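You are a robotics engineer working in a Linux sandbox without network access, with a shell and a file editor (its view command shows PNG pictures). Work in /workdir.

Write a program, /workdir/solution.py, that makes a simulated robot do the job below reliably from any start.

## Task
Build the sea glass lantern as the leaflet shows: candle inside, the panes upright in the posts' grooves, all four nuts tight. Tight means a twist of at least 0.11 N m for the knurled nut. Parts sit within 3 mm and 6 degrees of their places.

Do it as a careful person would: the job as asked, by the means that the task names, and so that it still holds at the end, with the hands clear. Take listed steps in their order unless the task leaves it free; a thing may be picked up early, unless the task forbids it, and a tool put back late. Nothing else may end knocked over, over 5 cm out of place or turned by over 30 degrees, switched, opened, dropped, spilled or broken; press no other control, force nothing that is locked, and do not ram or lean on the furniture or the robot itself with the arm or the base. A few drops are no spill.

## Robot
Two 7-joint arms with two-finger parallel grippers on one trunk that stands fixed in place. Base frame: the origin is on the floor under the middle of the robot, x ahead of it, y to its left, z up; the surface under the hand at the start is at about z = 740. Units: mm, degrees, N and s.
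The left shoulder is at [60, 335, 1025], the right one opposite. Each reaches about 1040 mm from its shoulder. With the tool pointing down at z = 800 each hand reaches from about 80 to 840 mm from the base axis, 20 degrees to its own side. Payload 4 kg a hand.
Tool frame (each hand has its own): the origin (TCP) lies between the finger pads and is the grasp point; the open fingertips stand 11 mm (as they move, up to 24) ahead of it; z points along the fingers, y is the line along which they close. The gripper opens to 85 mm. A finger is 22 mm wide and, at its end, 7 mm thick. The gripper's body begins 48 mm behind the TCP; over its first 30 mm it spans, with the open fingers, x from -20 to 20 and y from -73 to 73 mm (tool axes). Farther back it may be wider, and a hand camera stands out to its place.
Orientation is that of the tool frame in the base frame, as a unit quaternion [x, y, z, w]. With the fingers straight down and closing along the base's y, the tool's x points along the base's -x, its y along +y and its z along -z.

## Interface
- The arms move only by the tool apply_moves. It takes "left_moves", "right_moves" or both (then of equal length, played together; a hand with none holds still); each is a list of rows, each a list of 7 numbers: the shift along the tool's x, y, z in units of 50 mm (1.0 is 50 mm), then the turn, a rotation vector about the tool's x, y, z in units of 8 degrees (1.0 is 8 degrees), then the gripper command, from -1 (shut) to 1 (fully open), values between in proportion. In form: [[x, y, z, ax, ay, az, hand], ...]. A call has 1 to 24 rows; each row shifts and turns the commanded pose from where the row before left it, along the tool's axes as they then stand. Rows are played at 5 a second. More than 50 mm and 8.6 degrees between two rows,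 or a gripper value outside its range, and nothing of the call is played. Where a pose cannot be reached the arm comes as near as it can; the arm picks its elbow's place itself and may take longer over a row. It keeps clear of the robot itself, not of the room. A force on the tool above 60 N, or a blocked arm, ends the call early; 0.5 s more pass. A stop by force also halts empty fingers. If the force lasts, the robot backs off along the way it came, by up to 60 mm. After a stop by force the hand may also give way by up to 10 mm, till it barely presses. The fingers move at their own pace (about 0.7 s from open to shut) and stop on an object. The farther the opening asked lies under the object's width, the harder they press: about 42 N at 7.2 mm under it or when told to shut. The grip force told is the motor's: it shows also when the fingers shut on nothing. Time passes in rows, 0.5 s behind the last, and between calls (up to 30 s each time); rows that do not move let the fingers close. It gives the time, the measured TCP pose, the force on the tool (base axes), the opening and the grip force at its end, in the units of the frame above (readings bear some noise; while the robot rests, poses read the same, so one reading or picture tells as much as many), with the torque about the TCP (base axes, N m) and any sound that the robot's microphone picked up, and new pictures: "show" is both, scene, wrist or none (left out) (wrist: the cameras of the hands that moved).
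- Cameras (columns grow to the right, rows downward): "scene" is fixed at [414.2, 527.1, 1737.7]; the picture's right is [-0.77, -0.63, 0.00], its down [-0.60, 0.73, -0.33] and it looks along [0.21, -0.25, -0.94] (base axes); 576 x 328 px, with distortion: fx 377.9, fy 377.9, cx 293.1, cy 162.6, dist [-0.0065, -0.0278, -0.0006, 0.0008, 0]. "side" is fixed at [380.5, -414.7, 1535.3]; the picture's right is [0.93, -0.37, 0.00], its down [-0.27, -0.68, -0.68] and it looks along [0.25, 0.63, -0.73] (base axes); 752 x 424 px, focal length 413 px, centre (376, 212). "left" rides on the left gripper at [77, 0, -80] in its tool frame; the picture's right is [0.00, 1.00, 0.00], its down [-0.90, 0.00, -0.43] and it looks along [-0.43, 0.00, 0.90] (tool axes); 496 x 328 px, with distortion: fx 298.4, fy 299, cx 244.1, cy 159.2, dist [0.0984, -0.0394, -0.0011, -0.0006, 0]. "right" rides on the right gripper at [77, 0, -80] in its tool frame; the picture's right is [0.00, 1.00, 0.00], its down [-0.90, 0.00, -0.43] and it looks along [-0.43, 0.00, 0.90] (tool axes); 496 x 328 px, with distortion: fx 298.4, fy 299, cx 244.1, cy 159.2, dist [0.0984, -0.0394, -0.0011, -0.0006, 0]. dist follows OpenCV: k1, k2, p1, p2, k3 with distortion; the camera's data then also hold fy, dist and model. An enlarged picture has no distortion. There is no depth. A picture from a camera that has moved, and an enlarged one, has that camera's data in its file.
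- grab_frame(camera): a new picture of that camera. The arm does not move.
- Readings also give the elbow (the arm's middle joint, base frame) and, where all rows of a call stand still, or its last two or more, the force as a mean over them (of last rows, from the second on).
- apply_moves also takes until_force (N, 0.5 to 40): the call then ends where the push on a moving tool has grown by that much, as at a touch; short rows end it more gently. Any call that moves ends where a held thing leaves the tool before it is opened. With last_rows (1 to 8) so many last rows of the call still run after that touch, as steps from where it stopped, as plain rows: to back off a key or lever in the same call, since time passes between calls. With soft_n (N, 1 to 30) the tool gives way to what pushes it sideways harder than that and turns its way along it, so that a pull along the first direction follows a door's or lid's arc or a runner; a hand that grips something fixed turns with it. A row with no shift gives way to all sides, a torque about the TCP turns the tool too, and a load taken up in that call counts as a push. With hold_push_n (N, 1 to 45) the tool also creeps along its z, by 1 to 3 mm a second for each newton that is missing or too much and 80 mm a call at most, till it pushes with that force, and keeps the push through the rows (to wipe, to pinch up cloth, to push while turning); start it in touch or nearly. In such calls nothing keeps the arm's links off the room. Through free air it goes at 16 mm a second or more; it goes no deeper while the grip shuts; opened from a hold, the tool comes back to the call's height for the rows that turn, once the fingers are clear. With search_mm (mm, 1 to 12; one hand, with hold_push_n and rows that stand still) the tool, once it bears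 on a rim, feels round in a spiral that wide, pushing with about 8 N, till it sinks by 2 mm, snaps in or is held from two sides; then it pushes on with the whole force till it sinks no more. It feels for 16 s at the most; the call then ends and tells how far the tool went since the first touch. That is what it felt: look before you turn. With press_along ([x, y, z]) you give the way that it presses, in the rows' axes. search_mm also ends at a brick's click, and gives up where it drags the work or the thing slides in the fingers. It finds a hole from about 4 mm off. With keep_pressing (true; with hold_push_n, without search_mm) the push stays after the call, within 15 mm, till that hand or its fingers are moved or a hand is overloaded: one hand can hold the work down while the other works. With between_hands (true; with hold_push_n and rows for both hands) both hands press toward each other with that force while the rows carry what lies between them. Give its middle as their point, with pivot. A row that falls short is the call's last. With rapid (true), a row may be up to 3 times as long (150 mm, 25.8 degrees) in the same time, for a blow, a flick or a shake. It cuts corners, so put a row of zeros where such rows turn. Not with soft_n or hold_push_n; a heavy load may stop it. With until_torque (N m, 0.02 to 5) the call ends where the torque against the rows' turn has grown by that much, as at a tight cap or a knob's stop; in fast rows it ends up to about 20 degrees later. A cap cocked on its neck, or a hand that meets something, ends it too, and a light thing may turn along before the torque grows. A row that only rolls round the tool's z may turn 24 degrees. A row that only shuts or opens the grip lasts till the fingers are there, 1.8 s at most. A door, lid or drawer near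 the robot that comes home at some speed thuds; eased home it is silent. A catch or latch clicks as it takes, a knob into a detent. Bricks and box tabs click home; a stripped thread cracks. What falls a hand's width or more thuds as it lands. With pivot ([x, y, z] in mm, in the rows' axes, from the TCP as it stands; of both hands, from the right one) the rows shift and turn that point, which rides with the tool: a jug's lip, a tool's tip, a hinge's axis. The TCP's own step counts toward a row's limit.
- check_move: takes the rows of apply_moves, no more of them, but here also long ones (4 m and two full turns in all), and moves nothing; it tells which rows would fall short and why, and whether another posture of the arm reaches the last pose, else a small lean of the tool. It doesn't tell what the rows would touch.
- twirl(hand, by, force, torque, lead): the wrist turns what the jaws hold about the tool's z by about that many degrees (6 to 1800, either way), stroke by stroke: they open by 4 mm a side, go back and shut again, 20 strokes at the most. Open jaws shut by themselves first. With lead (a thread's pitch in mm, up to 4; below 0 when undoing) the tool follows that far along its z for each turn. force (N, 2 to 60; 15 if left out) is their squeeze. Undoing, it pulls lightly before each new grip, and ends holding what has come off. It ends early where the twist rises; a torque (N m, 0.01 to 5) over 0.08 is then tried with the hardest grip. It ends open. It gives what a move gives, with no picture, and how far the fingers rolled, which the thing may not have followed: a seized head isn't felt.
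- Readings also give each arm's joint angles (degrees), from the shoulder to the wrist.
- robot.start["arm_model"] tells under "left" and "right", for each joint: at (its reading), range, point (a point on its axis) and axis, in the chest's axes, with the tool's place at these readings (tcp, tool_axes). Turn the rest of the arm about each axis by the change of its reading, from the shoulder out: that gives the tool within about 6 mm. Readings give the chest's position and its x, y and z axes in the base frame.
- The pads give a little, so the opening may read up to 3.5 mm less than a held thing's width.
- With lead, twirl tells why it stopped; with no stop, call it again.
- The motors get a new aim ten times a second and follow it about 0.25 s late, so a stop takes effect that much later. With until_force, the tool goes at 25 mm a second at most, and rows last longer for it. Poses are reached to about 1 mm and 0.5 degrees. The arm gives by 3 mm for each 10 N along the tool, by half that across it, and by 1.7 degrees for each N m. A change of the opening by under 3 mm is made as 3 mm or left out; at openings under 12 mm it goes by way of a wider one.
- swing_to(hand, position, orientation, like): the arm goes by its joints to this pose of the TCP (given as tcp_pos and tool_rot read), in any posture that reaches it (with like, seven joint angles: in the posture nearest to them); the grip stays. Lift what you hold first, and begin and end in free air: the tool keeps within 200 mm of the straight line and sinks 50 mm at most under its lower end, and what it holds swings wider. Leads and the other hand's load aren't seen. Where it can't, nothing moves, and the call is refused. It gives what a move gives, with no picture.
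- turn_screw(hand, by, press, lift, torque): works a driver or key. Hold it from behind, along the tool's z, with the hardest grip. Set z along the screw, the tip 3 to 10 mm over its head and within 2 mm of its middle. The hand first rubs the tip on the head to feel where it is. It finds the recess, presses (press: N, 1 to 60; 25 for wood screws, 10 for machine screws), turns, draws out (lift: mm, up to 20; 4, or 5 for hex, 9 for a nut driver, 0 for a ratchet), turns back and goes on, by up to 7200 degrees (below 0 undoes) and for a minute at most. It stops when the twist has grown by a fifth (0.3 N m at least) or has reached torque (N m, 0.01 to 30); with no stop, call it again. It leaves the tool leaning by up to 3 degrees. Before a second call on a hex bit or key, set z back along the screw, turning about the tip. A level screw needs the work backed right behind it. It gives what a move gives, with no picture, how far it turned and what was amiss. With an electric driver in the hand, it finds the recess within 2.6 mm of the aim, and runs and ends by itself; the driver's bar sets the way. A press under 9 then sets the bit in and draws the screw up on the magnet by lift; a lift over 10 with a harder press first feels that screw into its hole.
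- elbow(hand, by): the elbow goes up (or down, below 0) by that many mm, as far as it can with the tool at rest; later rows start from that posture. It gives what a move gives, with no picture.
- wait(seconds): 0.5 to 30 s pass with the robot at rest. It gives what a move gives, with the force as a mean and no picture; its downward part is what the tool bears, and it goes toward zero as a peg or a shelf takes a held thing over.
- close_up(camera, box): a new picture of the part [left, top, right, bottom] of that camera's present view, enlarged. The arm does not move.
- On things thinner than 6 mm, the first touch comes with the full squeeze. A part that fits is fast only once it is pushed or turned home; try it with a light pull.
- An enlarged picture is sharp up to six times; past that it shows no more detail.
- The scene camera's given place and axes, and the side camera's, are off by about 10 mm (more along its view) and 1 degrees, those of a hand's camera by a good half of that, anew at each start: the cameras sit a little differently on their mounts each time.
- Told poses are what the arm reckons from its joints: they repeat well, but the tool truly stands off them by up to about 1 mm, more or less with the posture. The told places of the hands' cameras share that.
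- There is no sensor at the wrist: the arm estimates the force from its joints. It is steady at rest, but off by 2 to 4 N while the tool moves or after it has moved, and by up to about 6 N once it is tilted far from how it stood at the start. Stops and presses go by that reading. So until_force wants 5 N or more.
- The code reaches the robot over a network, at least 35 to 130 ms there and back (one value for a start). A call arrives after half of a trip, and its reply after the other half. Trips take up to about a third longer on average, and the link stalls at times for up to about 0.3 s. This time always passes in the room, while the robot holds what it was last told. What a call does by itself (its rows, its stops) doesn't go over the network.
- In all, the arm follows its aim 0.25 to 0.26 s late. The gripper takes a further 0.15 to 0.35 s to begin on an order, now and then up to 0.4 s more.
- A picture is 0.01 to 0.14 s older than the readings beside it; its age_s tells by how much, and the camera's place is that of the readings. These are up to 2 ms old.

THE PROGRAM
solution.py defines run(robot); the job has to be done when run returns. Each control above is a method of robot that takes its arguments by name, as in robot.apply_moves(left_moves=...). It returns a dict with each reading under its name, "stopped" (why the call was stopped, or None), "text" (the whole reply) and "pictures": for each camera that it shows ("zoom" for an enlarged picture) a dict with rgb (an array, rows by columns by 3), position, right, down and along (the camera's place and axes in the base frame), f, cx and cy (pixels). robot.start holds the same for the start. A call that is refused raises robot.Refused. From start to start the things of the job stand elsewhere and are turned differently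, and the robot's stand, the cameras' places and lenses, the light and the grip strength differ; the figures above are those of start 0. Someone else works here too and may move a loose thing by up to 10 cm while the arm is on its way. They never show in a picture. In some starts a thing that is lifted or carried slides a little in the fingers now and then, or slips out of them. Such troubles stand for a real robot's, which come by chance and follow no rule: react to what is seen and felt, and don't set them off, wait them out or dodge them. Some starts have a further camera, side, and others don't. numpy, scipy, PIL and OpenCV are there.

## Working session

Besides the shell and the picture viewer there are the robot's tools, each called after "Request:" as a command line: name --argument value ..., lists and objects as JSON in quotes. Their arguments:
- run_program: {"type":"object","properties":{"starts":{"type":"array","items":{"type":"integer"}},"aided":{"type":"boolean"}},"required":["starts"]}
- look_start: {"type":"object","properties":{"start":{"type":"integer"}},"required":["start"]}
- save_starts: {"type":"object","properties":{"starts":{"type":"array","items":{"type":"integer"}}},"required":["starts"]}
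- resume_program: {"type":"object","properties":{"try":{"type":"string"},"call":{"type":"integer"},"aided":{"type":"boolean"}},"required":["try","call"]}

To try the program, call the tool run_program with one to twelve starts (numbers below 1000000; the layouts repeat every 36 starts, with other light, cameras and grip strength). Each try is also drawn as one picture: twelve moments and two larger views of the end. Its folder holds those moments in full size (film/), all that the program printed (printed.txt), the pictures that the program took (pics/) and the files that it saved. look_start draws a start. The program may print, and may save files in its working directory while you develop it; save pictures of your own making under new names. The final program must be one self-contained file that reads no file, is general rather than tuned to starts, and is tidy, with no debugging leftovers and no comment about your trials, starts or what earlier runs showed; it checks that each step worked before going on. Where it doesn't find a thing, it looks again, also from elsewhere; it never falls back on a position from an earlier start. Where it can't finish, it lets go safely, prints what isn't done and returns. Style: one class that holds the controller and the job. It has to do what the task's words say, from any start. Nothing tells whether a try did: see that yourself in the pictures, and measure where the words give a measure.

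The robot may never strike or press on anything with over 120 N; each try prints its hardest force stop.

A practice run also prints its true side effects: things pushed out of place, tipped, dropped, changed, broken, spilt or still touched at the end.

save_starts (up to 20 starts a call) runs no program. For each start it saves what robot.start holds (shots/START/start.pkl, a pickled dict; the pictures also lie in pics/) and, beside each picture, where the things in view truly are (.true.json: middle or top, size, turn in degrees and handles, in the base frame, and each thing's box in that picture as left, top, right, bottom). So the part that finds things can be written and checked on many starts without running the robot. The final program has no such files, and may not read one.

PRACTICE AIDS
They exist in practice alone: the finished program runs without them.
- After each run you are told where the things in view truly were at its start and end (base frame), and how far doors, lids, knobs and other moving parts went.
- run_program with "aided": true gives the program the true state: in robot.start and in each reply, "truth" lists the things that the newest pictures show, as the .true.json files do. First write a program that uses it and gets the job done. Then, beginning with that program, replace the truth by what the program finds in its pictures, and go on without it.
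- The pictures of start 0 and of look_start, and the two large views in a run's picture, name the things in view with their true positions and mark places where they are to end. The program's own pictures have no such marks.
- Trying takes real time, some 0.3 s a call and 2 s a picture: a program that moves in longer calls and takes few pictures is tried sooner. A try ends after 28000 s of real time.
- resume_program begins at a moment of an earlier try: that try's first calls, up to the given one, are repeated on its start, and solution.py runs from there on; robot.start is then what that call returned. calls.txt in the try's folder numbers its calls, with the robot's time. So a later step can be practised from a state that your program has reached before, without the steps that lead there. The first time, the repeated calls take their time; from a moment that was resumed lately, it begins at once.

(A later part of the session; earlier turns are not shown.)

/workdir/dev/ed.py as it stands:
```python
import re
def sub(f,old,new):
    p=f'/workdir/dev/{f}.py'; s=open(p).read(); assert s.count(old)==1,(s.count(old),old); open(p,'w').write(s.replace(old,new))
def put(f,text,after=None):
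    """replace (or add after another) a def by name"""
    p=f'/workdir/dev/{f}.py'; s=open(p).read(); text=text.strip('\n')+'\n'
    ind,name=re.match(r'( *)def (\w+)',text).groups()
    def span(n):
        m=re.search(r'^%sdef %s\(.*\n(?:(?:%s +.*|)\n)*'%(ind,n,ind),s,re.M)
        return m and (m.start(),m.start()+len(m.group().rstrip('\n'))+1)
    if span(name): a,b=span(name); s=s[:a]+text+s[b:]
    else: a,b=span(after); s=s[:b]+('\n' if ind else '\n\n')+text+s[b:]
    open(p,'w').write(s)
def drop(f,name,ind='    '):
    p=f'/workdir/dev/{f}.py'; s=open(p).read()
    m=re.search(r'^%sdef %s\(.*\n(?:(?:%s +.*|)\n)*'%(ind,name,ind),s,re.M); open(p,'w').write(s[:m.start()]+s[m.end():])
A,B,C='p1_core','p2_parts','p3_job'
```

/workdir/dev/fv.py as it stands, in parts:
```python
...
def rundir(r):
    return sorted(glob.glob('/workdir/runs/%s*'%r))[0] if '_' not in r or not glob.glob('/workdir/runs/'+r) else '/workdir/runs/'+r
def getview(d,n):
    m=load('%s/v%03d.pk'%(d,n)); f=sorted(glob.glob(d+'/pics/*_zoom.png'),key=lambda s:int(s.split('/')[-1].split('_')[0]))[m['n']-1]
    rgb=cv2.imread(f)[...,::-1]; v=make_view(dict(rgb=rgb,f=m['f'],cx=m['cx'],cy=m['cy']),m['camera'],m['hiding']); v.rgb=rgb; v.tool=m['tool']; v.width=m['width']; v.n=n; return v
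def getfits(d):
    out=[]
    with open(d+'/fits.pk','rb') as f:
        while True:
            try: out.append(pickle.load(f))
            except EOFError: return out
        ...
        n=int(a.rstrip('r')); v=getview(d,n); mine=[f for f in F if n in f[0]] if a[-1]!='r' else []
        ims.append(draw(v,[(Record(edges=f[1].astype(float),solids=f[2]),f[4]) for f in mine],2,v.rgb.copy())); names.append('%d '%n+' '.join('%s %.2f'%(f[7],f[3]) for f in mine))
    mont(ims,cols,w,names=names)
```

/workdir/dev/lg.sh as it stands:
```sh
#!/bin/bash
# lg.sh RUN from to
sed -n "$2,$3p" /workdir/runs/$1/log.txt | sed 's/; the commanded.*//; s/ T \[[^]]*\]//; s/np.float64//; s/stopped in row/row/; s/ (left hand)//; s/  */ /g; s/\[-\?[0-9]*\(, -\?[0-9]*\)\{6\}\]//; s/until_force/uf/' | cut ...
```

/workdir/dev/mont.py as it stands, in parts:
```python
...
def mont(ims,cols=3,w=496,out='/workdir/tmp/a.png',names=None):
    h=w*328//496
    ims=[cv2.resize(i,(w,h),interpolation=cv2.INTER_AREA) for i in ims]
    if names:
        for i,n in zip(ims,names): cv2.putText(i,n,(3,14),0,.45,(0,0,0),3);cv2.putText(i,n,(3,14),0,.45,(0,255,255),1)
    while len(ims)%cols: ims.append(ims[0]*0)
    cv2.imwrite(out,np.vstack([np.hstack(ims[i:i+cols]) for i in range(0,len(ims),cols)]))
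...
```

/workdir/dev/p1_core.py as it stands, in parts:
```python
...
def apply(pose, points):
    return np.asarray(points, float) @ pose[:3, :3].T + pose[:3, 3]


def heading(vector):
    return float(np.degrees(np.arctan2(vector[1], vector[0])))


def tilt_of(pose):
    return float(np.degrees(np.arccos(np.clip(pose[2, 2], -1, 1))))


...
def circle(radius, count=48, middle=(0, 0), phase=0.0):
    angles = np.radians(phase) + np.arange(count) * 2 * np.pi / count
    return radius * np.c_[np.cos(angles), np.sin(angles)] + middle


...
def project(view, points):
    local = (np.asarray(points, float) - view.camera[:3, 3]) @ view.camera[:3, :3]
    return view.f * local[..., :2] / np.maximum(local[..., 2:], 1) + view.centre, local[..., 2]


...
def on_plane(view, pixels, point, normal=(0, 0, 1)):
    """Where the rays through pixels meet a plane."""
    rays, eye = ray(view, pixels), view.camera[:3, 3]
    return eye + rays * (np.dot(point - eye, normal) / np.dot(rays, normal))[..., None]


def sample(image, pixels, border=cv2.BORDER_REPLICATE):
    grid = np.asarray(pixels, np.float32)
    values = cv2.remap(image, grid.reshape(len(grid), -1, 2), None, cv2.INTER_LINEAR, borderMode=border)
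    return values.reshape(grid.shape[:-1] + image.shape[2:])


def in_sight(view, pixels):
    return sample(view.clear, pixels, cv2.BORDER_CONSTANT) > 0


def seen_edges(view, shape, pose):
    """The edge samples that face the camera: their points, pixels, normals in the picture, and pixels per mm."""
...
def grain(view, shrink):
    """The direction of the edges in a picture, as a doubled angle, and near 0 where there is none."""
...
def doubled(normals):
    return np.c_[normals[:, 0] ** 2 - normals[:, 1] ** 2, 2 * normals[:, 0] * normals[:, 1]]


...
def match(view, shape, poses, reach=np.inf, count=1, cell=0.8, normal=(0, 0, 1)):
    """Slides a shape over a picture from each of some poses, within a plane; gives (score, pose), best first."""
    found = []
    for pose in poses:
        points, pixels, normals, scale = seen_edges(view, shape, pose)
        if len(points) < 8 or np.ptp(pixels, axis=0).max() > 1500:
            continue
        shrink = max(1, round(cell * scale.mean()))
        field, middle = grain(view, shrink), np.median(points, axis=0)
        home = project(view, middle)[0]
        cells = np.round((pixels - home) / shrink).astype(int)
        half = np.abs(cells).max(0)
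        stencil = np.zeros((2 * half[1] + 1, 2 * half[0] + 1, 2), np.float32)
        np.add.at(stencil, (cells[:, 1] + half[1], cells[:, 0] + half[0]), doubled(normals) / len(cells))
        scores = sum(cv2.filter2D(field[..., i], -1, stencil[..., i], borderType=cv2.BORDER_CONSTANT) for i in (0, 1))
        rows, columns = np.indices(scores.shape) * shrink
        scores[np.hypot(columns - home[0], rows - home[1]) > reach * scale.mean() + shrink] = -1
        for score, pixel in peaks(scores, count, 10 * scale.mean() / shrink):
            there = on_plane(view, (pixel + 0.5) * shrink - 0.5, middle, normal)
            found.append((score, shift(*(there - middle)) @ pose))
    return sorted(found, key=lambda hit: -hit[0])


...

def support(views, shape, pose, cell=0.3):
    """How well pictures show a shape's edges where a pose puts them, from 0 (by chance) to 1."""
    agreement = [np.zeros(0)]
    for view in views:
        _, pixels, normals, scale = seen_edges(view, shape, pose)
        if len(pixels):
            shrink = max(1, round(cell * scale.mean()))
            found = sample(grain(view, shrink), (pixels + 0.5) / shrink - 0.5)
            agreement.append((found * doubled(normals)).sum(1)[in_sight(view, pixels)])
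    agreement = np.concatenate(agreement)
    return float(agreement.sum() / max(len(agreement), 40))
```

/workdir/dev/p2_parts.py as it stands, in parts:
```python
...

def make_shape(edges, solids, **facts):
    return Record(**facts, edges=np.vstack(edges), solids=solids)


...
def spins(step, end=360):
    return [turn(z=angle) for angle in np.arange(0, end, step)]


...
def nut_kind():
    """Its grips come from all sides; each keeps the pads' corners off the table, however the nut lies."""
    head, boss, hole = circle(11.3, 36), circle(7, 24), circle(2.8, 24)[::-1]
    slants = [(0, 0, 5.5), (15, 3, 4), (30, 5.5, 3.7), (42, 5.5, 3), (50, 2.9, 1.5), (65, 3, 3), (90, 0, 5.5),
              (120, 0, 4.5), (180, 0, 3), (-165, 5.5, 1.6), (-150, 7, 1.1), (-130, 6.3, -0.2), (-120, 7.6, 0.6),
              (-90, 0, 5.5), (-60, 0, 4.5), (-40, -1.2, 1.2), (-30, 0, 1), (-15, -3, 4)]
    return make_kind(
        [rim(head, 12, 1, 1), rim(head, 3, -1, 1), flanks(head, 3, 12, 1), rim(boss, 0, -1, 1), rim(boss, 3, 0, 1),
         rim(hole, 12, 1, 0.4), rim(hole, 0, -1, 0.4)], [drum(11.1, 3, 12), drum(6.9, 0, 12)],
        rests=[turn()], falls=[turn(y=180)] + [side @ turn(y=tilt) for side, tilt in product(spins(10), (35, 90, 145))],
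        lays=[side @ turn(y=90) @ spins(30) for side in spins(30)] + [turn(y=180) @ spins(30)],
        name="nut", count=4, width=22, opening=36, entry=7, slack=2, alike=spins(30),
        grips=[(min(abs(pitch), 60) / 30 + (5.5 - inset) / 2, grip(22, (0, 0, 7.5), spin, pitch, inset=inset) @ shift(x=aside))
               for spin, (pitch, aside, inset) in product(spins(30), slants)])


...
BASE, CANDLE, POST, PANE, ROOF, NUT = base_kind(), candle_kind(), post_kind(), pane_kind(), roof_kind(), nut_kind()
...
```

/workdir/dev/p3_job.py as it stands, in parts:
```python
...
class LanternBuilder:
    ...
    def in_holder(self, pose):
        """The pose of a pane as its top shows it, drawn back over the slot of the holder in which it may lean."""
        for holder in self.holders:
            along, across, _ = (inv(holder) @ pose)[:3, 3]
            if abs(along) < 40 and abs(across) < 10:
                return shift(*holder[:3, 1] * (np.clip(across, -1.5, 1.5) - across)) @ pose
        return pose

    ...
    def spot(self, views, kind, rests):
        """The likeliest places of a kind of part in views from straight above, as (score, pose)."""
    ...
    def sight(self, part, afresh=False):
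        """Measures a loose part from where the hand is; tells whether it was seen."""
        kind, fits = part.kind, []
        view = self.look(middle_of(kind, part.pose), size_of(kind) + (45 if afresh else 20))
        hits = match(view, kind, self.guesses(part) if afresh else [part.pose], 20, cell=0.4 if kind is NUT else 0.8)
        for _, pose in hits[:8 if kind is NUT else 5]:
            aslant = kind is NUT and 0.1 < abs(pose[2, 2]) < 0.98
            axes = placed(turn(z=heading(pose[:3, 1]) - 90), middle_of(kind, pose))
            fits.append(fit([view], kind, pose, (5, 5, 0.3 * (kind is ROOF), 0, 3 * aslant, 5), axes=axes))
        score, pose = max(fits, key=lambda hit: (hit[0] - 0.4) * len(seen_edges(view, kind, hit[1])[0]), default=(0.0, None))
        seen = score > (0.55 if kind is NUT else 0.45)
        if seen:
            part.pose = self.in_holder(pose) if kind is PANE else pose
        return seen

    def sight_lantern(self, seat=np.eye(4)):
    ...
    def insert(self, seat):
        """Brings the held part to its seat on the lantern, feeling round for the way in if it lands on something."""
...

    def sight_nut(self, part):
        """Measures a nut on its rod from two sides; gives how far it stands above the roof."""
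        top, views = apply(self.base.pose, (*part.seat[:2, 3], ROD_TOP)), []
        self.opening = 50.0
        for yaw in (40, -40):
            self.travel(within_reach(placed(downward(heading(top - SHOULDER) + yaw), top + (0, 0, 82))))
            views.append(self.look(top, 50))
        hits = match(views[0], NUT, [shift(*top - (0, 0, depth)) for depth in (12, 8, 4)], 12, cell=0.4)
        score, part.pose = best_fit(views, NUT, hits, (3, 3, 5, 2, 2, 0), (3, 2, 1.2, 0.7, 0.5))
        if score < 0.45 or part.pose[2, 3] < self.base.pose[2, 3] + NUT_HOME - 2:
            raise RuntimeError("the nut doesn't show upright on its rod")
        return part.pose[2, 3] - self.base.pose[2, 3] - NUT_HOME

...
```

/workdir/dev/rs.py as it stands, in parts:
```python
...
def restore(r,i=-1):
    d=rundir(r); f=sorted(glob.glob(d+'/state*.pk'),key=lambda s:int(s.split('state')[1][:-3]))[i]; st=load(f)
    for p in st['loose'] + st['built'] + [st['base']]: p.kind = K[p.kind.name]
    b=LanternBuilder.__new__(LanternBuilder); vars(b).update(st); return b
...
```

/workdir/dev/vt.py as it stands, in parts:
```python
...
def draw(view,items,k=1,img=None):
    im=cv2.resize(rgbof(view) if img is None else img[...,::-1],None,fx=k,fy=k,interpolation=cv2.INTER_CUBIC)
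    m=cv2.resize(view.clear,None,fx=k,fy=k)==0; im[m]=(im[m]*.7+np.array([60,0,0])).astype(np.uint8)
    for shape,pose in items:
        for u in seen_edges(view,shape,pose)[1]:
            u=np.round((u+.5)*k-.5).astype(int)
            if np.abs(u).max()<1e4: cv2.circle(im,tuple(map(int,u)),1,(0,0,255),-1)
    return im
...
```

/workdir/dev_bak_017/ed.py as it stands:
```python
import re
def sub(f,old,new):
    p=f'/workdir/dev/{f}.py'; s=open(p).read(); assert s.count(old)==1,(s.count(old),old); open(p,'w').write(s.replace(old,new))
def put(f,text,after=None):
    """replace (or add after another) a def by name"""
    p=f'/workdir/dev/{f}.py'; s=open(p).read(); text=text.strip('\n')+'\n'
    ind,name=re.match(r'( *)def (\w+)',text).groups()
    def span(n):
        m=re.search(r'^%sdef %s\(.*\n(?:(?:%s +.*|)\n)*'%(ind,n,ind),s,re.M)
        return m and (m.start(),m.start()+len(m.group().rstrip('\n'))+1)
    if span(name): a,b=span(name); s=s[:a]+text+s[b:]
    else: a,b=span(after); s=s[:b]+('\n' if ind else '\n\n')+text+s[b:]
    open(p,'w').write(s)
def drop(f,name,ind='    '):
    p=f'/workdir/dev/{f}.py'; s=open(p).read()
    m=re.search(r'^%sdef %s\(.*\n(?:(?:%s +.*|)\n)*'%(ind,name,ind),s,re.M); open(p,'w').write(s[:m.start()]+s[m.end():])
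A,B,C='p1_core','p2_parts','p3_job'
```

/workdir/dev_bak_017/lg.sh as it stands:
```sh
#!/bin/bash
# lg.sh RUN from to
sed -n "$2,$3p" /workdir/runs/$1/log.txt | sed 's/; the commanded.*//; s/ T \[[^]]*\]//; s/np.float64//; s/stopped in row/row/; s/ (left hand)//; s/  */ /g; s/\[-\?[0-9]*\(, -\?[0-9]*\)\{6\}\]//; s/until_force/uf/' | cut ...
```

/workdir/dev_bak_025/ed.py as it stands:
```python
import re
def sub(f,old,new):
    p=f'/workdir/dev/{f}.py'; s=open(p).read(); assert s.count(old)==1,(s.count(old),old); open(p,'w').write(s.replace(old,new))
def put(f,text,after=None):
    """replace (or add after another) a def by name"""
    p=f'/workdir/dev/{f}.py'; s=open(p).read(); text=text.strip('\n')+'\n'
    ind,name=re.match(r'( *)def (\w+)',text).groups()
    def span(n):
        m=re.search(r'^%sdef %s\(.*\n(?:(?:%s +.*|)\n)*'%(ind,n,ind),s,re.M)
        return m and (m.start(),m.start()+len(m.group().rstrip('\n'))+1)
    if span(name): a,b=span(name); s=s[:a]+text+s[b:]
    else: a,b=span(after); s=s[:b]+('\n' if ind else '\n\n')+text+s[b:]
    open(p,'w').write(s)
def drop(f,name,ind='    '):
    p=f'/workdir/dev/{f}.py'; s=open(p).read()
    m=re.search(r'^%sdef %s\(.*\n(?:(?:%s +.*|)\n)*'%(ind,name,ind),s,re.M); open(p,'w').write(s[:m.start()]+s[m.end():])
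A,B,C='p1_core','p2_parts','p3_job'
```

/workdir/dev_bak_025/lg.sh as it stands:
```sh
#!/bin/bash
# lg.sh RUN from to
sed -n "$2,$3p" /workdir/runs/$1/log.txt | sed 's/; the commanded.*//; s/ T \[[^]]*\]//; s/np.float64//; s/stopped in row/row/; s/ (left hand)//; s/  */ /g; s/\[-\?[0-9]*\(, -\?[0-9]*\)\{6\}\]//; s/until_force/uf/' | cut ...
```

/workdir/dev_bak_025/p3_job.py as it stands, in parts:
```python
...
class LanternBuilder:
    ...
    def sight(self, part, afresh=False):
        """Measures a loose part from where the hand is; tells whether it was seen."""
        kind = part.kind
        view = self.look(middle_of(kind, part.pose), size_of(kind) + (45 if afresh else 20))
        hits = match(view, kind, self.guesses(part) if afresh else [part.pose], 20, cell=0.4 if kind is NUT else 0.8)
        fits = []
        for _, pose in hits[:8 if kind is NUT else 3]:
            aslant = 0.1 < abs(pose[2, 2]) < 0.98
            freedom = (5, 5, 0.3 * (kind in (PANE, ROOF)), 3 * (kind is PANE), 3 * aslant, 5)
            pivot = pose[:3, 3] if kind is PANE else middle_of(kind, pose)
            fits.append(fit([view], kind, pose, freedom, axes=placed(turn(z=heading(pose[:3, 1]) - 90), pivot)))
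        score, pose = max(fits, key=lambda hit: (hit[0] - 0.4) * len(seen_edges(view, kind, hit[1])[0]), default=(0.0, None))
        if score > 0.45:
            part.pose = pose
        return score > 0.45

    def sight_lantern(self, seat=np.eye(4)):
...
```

```bash
cd /workdir; n=$(grep -n "mount_part candle" runs/032_start208/log.txt | head -1 | cut -d: -f1); dev/lg.sh 032_start208 $n $((n+12)) 170; n=$(grep -n "insert roof" runs/032_start210/log.txt | head -1 | cut -d: -f1); dev/lg.sh 032_start210 $((n-2)) $((n+10)) 150; grep "sight_lantern" runs/032_start210/log.txt | grep -v "!!" | tail -8 | cut -c1-100; grep "sight nut\|loose nut" runs/032_start203/log.txt | tail -8 | cut -c1-100
```

```text
 83.5 > mount_part candle rt193
 83.5 = plan ('3.2', 'pick', '[749.54 366.87 796.49] y89.1 t165.0', 'place', '[649.22 202.87 820.72] y15.5 t165.0', 'lean', (0.0))
 83.5 > examine candle rt194
 86.8 .45 apply 7 [746.6 366.2 940.9] F [-0.3, -0.5, -0.4] w 85.3 0.2  
 86.8 = sight candle v [23] 0.93 [749.31 369.8 752. ] y-0.5 t0.0
 86.8 = plan ('2.9', 'pick', '[749.31 369.8 796.89] y89.5 t180.0', 'place', '[652.19 203.69 821.13] y15.5 t180.0', 'lean', (0.0))
 86.8 > take candle rt199
 92.0 .47 apply 17 [749.1 369.3 856.6] F [-1.2, -0.6, -0.5] w 52.5 0.1  
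 92.0 = sight candle v [24] 0.43 [749.43 370.33 752. ] y-0.6 t0.0
 92.0 !! take the candle isn't where it was
 92.0 !! mount_part the candle isn't where it was
 92.0 > empty_hand rt203
 93.6 .49 apply 4 [749.1 369.3 940.2] F [-0.2, 0.3, 0.5] w 52.5 0.2  
 390.9 = gauge roof v [101] 0.71 [716.08 -10.57 800.32] y90.0 t0.2
 390.9 = slid roof [-0.27 -0.09 0.09] [0.16 0.01 0.03] foot [-0.26 -0.23 0.12]
 390.9 > insert roof rt517
 397.6 .251 apply 24 [513.2 208.6 992.3] F [0.5, -0.7, -1.2] w 11.5 37.9  
 399.5 .252 apply 7 [453.4 272.6 978.2] F [-0.3, -0.1, -0.5] w 11.5 37.6  
 399.5 = gauge roof v [103] 0.67 [451.47 275.95 916.13] y-91.9 t0.4
 399.5 = slid roof [-0.11 0.13 -0.18] [-0.05 0.13 0.05] foot [-0.01 0.16 -0.15]
 399.5 = sight_lantern ? v [104] 0.32 [596.93 297.34 752.45] y88.3 t0.0
 399.5 = moved [0. 0. 0.] 0.00 False
 399.5 !! insert the lantern isn't where it was
 399.5 !! mount_part the lantern isn't where it was
 399.5 > empty_hand roof rt528
 399.5 > set_down roof rt528
 817.3   = sight_lantern ? v [208] 0.36 [600.01 297.08 752.18] y89.4 t0.0
 817.3   = sight_lantern ? v [209, 210] 0.72 [603.01 298.24 751.52] y89.8 t0.0
 827.3   = sight_lantern ? v [213] 0.35 [599.76 294.67 751.52] y84.1 t0.0
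 892.8  = sight_lantern ? v [222] 0.61 [603.76 297.53 752.04] y88.5 t0.0
 892.8  = sight_lantern ? v [223, 224] 0.82 [603.73 297.18 752.2 ] y88.4 t0.0
 917.0   = sight_lantern ? v [234] 0.40 [600.68 295.36 752.2 ] y85.2 t0.0
 917.0   = sight_lantern ? v [235, 236] 0.62 [600.37 294.33 752.55] y84.7 t0.0
 927.4   = sight_lantern ? v [239] 0.31 [555.89 298.46 752.56] y88.1 t0.0
1664.6   = sight nut v [266] 0.48 [651.38 213.5  891.3 ] y-178.6 t90.0
1672.5   = sight nut v [267] 0.42 [637.06 215.81 891.3 ] y156.4 t90.0
1675.9   = sight nut v [268] 0.01 [624.91 297.72 763.3 ] y80.0 t90.0
1679.5   = sight nut v [269] 0.07 [614.2  281.52 755.82] y131.9 t33.2
1682.5   = sight nut v [270] 0.70 [751.48 473.82 763.3 ] y178.7 t90.0
1682.5 = loose nut None [751.48 473.82 763.3 ] y178.7 t90.0
1689.9   = sight nut v [271] 0.53 [751.53 487.96 763.3 ] y180.0 t90.0
1695.6   = sight nut v [272] 0.55 [735.9  473.52 763.3 ] y-1.1 t90.0
```

```bash
cd /workdir; cat > dev/mv.sh <<'EOF'
#!/bin/bash
# mv.sh cols width "RUN v v" "RUN v" ...
c=$1; w=$2; shift 2; i=0
for a in "$@"; do set -- $a; r=$1; shift; python3 /workdir/dev/fv.py $r $c $w $@; cp /workdir/tmp/a.png /workdir/tmp/m$i.png; i=$((i+1)); done
python3 -c "
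from PIL import Image
I=[Image.open('/workdir/tmp/m%d.png'%k) for k in range($i)]; c=Image.new('RGB',(max(a.width for a in I),sum(a.height for a in I))); y=0
for a in I: c.paste(a,(0,y)); y+=a.height
c.save('/workdir/tmp/a.png')"
EOF
chmod +x dev/mv.sh; dev/mv.sh 3 500 "032_start208 23 24 24r" "032_start210 104 208 234" "032_start203 270 270r 271"; grep "loose nut\|!! mount" runs/032_start203/log.txt | tail -14 | cut -c1-100;  grep "sight_lantern" runs/032_start210/log.txt | grep -v "!!" | sed -n 22,30p | cut -c1-100
```

```text
 191.7 = loose nut None [505.3  198.99 752.  ] y-3.2 t0.0
 191.7 = loose nut None [479.3 102.6 752. ] y-0.7 t0.0
 191.7 = loose nut None [399.42  56.7  740.  ] y-2.0 t0.0
1108.0  !! mount_part the nut isn't where it was
1282.0 = loose nut None [665.97 513.2  763.3 ] y0.3 t90.0
1286.2  !! mount_part there is no way to grip the nut
1365.4 = loose nut None [765.77 520.09 763.3 ] y176.3 t90.0
1371.2  !! mount_part there is no way to grip the nut
1483.6 = loose nut None [766.2  520.28 763.3 ] y177.5 t90.0
1489.6  !! mount_part there is no way to grip the nut
1576.0 = loose nut None [696.03 519.92 763.3 ] y177.4 t90.0
1586.3  !! mount_part there is no way to grip the nut
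1682.5 = loose nut None [751.48 473.82 763.3 ] y178.7 t90.0
1695.6  !! mount_part the nut isn't where it was
 376.1  = sight_lantern ? v [93, 94] 0.86 [603.82 296.95 752.45] y88.4 t0.0
 399.5   = sight_lantern ? v [104] 0.32 [596.93 297.34 752.45] y88.3 t0.0
 462.7  = sight_lantern ? v [113] 0.60 [603.78 297.08 752.04] y88.5 t0.0
 462.7  = sight_lantern ? v [114, 115] 0.83 [603.77 296.98 752.37] y88.3 t0.0
 486.6   = sight_lantern ? v [125] 0.36 [600.84 296.06 752.37] y85.4 t0.0
 486.6   = sight_lantern ? v [126, 127] 0.53 [601.67 295.76 751.97] y85.7 t0.0
 496.9   = sight_lantern ? v [130] 0.37 [600.89 299.36 751.97] y91.3 t0.0
 496.9   = sight_lantern ? v [131, 132] 0.69 [601.82 299.07 751.25] y91.4 t0.0
 533.8   = sight_lantern ? v [135] 0.33 [598.85 293.41 751.24] y82.8 t0.0
```

View /workdir/tmp/a.png

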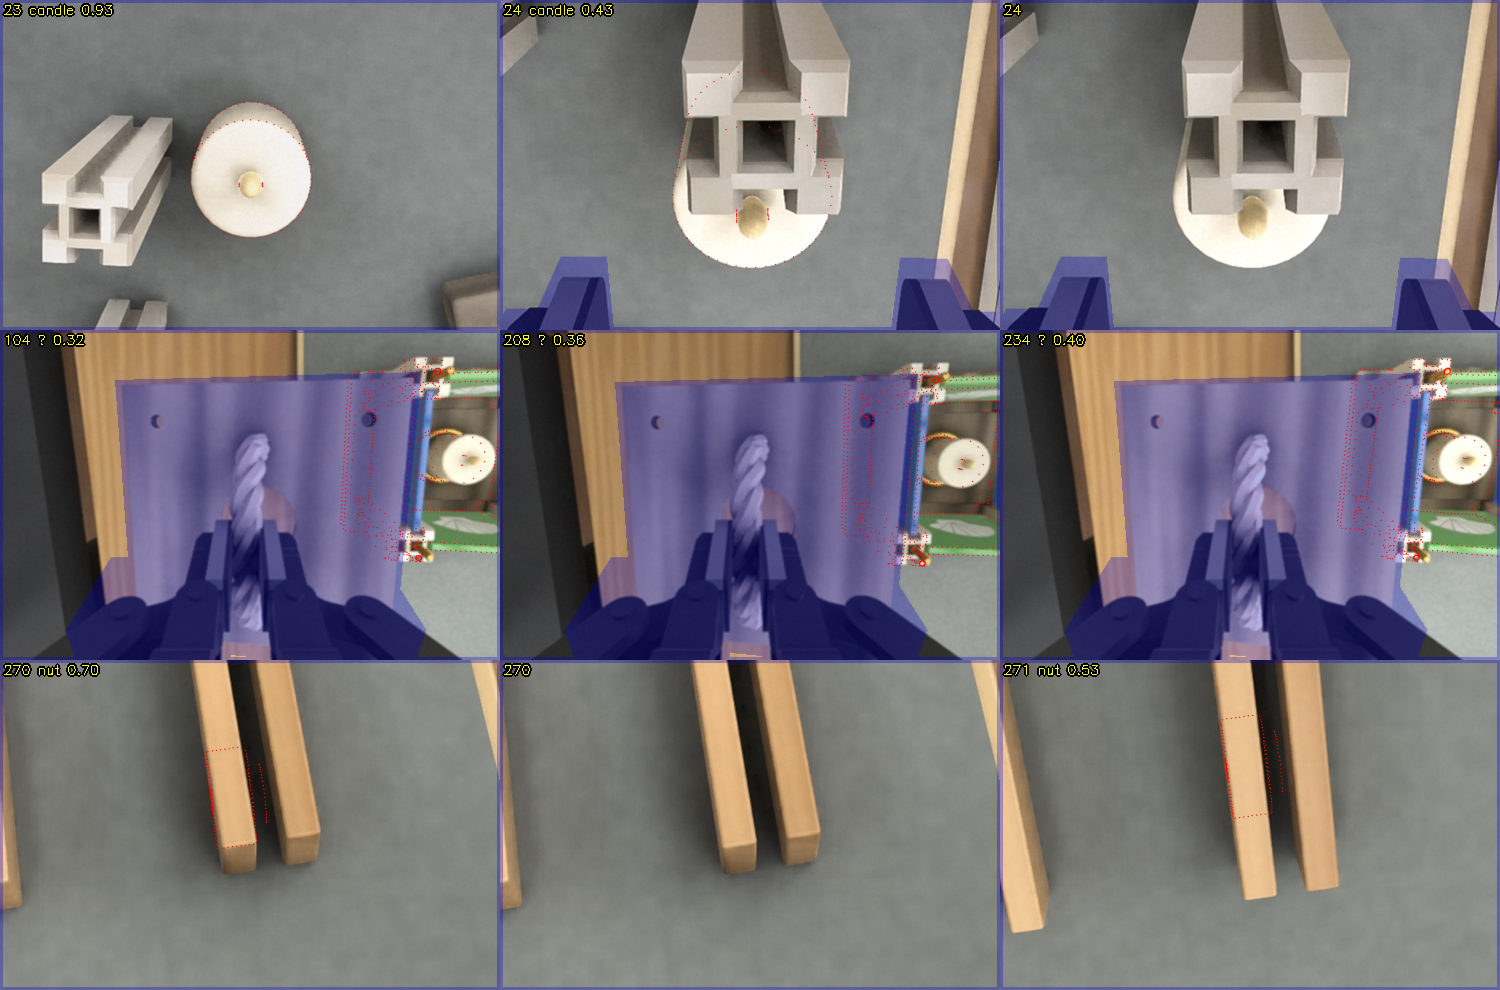

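```bash
cd /workdir/dev; cat > /tmp/t5.py <<'EOF'
import sys; sys.path.insert(0,'/workdir/dev')
from rs import *
r='032_start203'; b=restore(r); ims=[];names=[]; vs=[]
for n in range(160,200):
    v=getview(rundir(r),n)
    if v.f<320 and v.camera[2,3]>1100:
        vs.append(v); px=project(v,(328,68,746))[0]
        if (px>-20).all() and (px<(516,348)).all() and len(ims)<3:
            im=v.rgb.copy(); cv2.circle(im,tuple(px.astype(int).tolist()),20,(255,0,0),1); v.rgb=im; ims.append(draw(v,[],2,im)); names.append('%d %s'%(n,v.camera[:2,3].round()))
mont(ims,3,500,names=names)
print([v.n for v in vs])
for s,P in b.spot(vs[:14],NUT,NUT.rests+NUT.falls): print('%.2f'%s,P[:3,3].round(),round(tilt_of(P)),end='; ')
EOF
python3 /tmp/t5.py
```

```text
[165, 166, 167, 168, 169, 170, 171, 184, 185, 186, 187, 188, 189, 190, 197, 198, 199]
0.92 [592. 141. 880.] 0; 0.92 [696. 244. 880.] 0; 0.92 [593. 245. 880.] 0; 0.85 [658. -92. 763.] 90; 0.83 [612. 474. 763.] 90; 0.81 [681. 519. 763.] 90; 0.81 [751. 471. 763.] 90; 0.80 [541. 517. 763.] 90; 0.80 [681. 479. 763.] 90; 0.80 [774. -17. 763.] 90; 0.79 [612. 517. 763.] 90; 0.79 [657. -31. 763.] 90; 0.79 [755. -16. 763.] 90; 0.76 [541. 474. 763.] 90; 
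```

View /workdir/tmp/a.png

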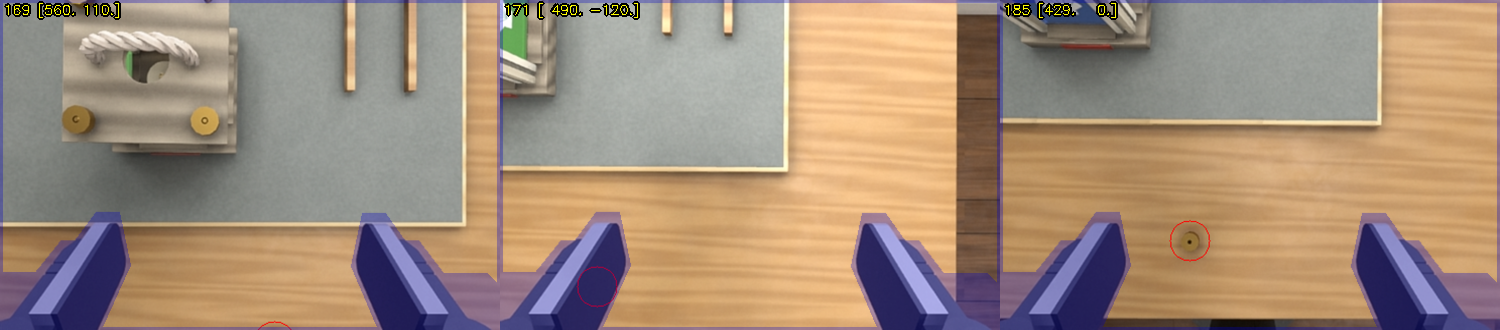

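```bash
cd /workdir/dev; cat > /tmp/t6.py <<'EOF'
import sys; sys.path.insert(0,'/workdir/dev')
from rs import *
def allround(view,shape,pose,cell=0.3):
    _, pixels, normals, scale = seen_edges(view, shape, pose)
    shrink = max(1, round(cell * scale.mean()))
    a=(sample(grain(view, shrink), (pixels + 0.5) / shrink - 0.5)*doubled(normals)).sum(1)
    out=normals*np.sign(((pixels-pixels.mean(0))*normals).sum(1))[:,None]
    w=np.maximum(out@circle(1,12).T,0)**6*in_sight(view,pixels)[:,None]
    return ((a@w+a.mean())/(w.sum(0)+1)).min()
R=[]
for d in sorted(glob.glob('/workdir/runs/03[0-2]*')+glob.glob('/workdir/runs/02[56]*')):
    for vs,e,so,s,P,P0,name,nm in getfits(d):
        if name=='sight' and nm=='nut' and s>0.4:
            v=getview(d,vs[0]); pts=apply(P,np.c_[circle(7,24),np.full(24,7.5)]); lab=np.median(sample(v.lab,project(v,pts)[0]),axis=0)
            R.append((d,vs[0],s,allround(v,NUT,P),tilt_of(P),np.degrees(np.arctan2(lab[2],lab[1])),np.hypot(*lab[1:])/(lab[0]+16),P))
pickle.dump(R,open('/workdir/tmp/nuts.pk','wb'))
im=np.full((500,1500,3),255,np.uint8)
for d,n,s,a,t,h,c,P in R:
    col=(0,0,255) if t<10 or t>170 else (255,0,0) if 70<t<110 else (0,160,0)
    cv2.circle(im,(int(s*700),int(400-a*400)),3,col,-1); cv2.circle(im,(int(750+(h-50)*12),int(480-c*600)),3,col,-1)
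for k in range(11): cv2.putText(im,'%.1f'%(k/10),(k*70,495),0,.4,0); cv2.putText(im,'%.1f'%(k/10),(0,400-k*40),0,.4,0); cv2.putText(im,'%d'%(50+5*k),(750+60*k,495),0,.4,0); cv2.putText(im,'%.1f'%(k/10),(730,480-k*60),0,.4,0)
cv2.imwrite('/workdir/tmp/a.png',im[...,::-1]); print(len(R))
EOF
python3 /tmp/t6.py
```

```text
672
```

View /workdir/tmp/a.png

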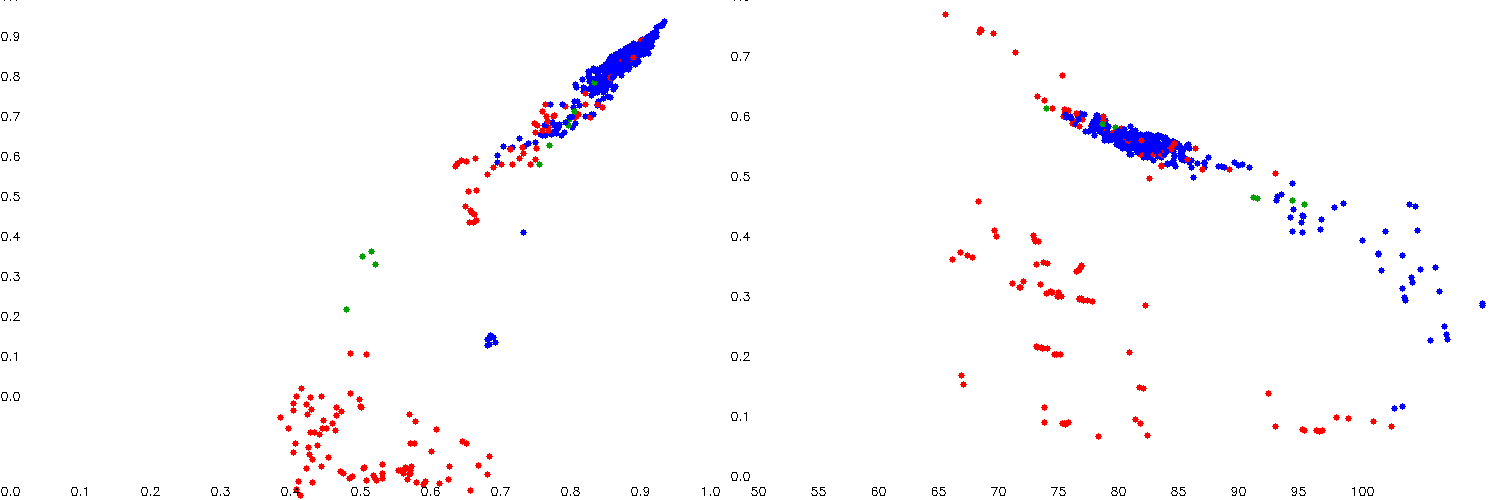

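```bash
cd /workdir/dev; cp -r /workdir/dev /workdir/dev_bak_032; python3 - <<'EOF'
from ed import *
put(A,'''def side_weights(shape, pixels, normals):
    """Rows of weights that average over a shape's edges: one row, or one for each side if all four have to show."""
    weights = np.ones((1, len(pixels)))
    if shape.all_round:
        outward = normals * np.sign(((pixels - pixels.mean(0)) * normals).sum(1))[:, None]
        weights = np.maximum(circle(1, 4, phase=heading(doubled(normals).sum(0)) / 2) @ outward.T, 0) ** 4 + 0.002
    return weights / weights.mean(1, keepdims=True)
''','doubled')
put(A,'''def support(views, shape, pose, cell=0.3):
    """How well pictures show a shape's edges where a pose puts them, from 0 (by chance) to 1."""
    agreement, weight, count = np.zeros(4), np.full(4, 1e-9), 0
    for view in views:
        _, pixels, normals, scale = seen_edges(view, shape, pose)
        if len(pixels):
            shrink, shown = max(1, round(cell * scale.mean())), in_sight(view, pixels)
            found = sample(grain(view, shrink), (pixels + 0.5) / shrink - 0.5)
            weights = side_weights(shape, pixels, normals) * shown
            agreement += weights @ (found * doubled(normals)).sum(1)
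            weight += weights.sum(1)
            count += shown.sum()
    sides = agreement / weight
    return float(min(count / 40, 1) * (sides.mean() + sides.min()) / 2)
''')
sub(A,'''        field, middle = grain(view, shrink), np.median(points, axis=0)
        home = project(view, middle)[0]
''','''        field, middle = grain(view, shrink), np.median(points, axis=0)
        home = np.clip(project(view, middle)[0], 40, np.array(view.clear.shape[::-1]) - 40)
        middle, weights = on_plane(view, home, middle, normal), side_weights(shape, pixels, normals).mean(0)
''')
sub(A,"doubled(normals) / len(cells))","doubled(normals) * weights[:, None] / len(cells))")
sub(B,'''def make_shape(edges, solids, **facts):
    return Record(**facts, edges=np.vstack(edges), solids=solids)''','''def make_shape(edges, solids, all_round=False, **facts):
    return Record(**facts, edges=np.vstack(edges), solids=solids, all_round=all_round)''')
sub(B,'entry=7, slack=2, alike=spins(30),','entry=7, slack=2, alike=spins(30), all_round=True,')
sub(C,'''        seen = score > (0.55 if kind is NUT else 0.45)
        if seen:
            part.pose = self.in_holder(pose) if kind is PANE else pose
        return seen
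''','''        if score > 0.45:
            part.pose = self.in_holder(pose) if kind is PANE else pose
        return score > 0.45
''')
EOF
sed -i 's/Record(edges=f\[1\].astype(float),solids=f\[2\])/Record(edges=f[1].astype(float),solids=f[2],all_round=False)/' fv.py
cat > /tmp/t7.py <<'EOF'
import sys; sys.path.insert(0,'/workdir/dev')
from rs import *
im=np.full((420,1500,3),255,np.uint8)
for d in sorted(glob.glob('/workdir/runs/03[0-2]*')+glob.glob('/workdir/runs/02[56]*')):
    for vs,e,so,s,P,P0,name,nm in getfits(d):
        if nm=='nut' and s>0.3 and name in ('sight','gauge','sight_nut'):
            a=support([getview(d,n) for n in vs],NUT,P); t=tilt_of(P)
            col=(0,0,255) if t<10 or t>170 else (255,0,0) if 70<t<110 else (0,160,0)
            cv2.circle(im,(int(s*480)+500*('sight','gauge','sight_nut').index(name),int(400-a*400)),2,col,-1)
for j in range(3):
  for k in range(11): cv2.putText(im,'%.1f'%(k/10),(k*48+500*j,415),0,.4,0); cv2.putText(im,'%.1f'%(k/10),(500*j,400-k*40),0,.4,0)
cv2.imwrite('/workdir/tmp/a.png',im[...,::-1])
EOF
(python3 /tmp/t5.py > ../tmp/t5.txt; true) ; cat ../tmp/t5.txt; python3 /tmp/t7.py
```

```text
[165, 166, 167, 168, 169, 170, 171, 184, 185, 186, 187, 188, 189, 190, 197, 198, 199]
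0.92 [696. 244. 880.] 0; 0.92 [592. 141. 880.] 0; 0.91 [593. 245. 880.] 0; 0.72 [329.  68. 740.] 0; 0.51 [911.  80. 756.] 145; 0.46 [861.  86. 752.] 180; 0.45 [865. 262. 756.] 145; 0.42 [914.   1. 752.] 180; 0.39 [925. 102. 751.] 90; 0.38 [864. 371. 756.] 145; 0.37 [653. 192. 884.] 35; 0.36 [ 658. -107.  763.] 90; 0.32 [635. 201. 891.] 90; 0.28 [692. 299. 763.] 90; 
```

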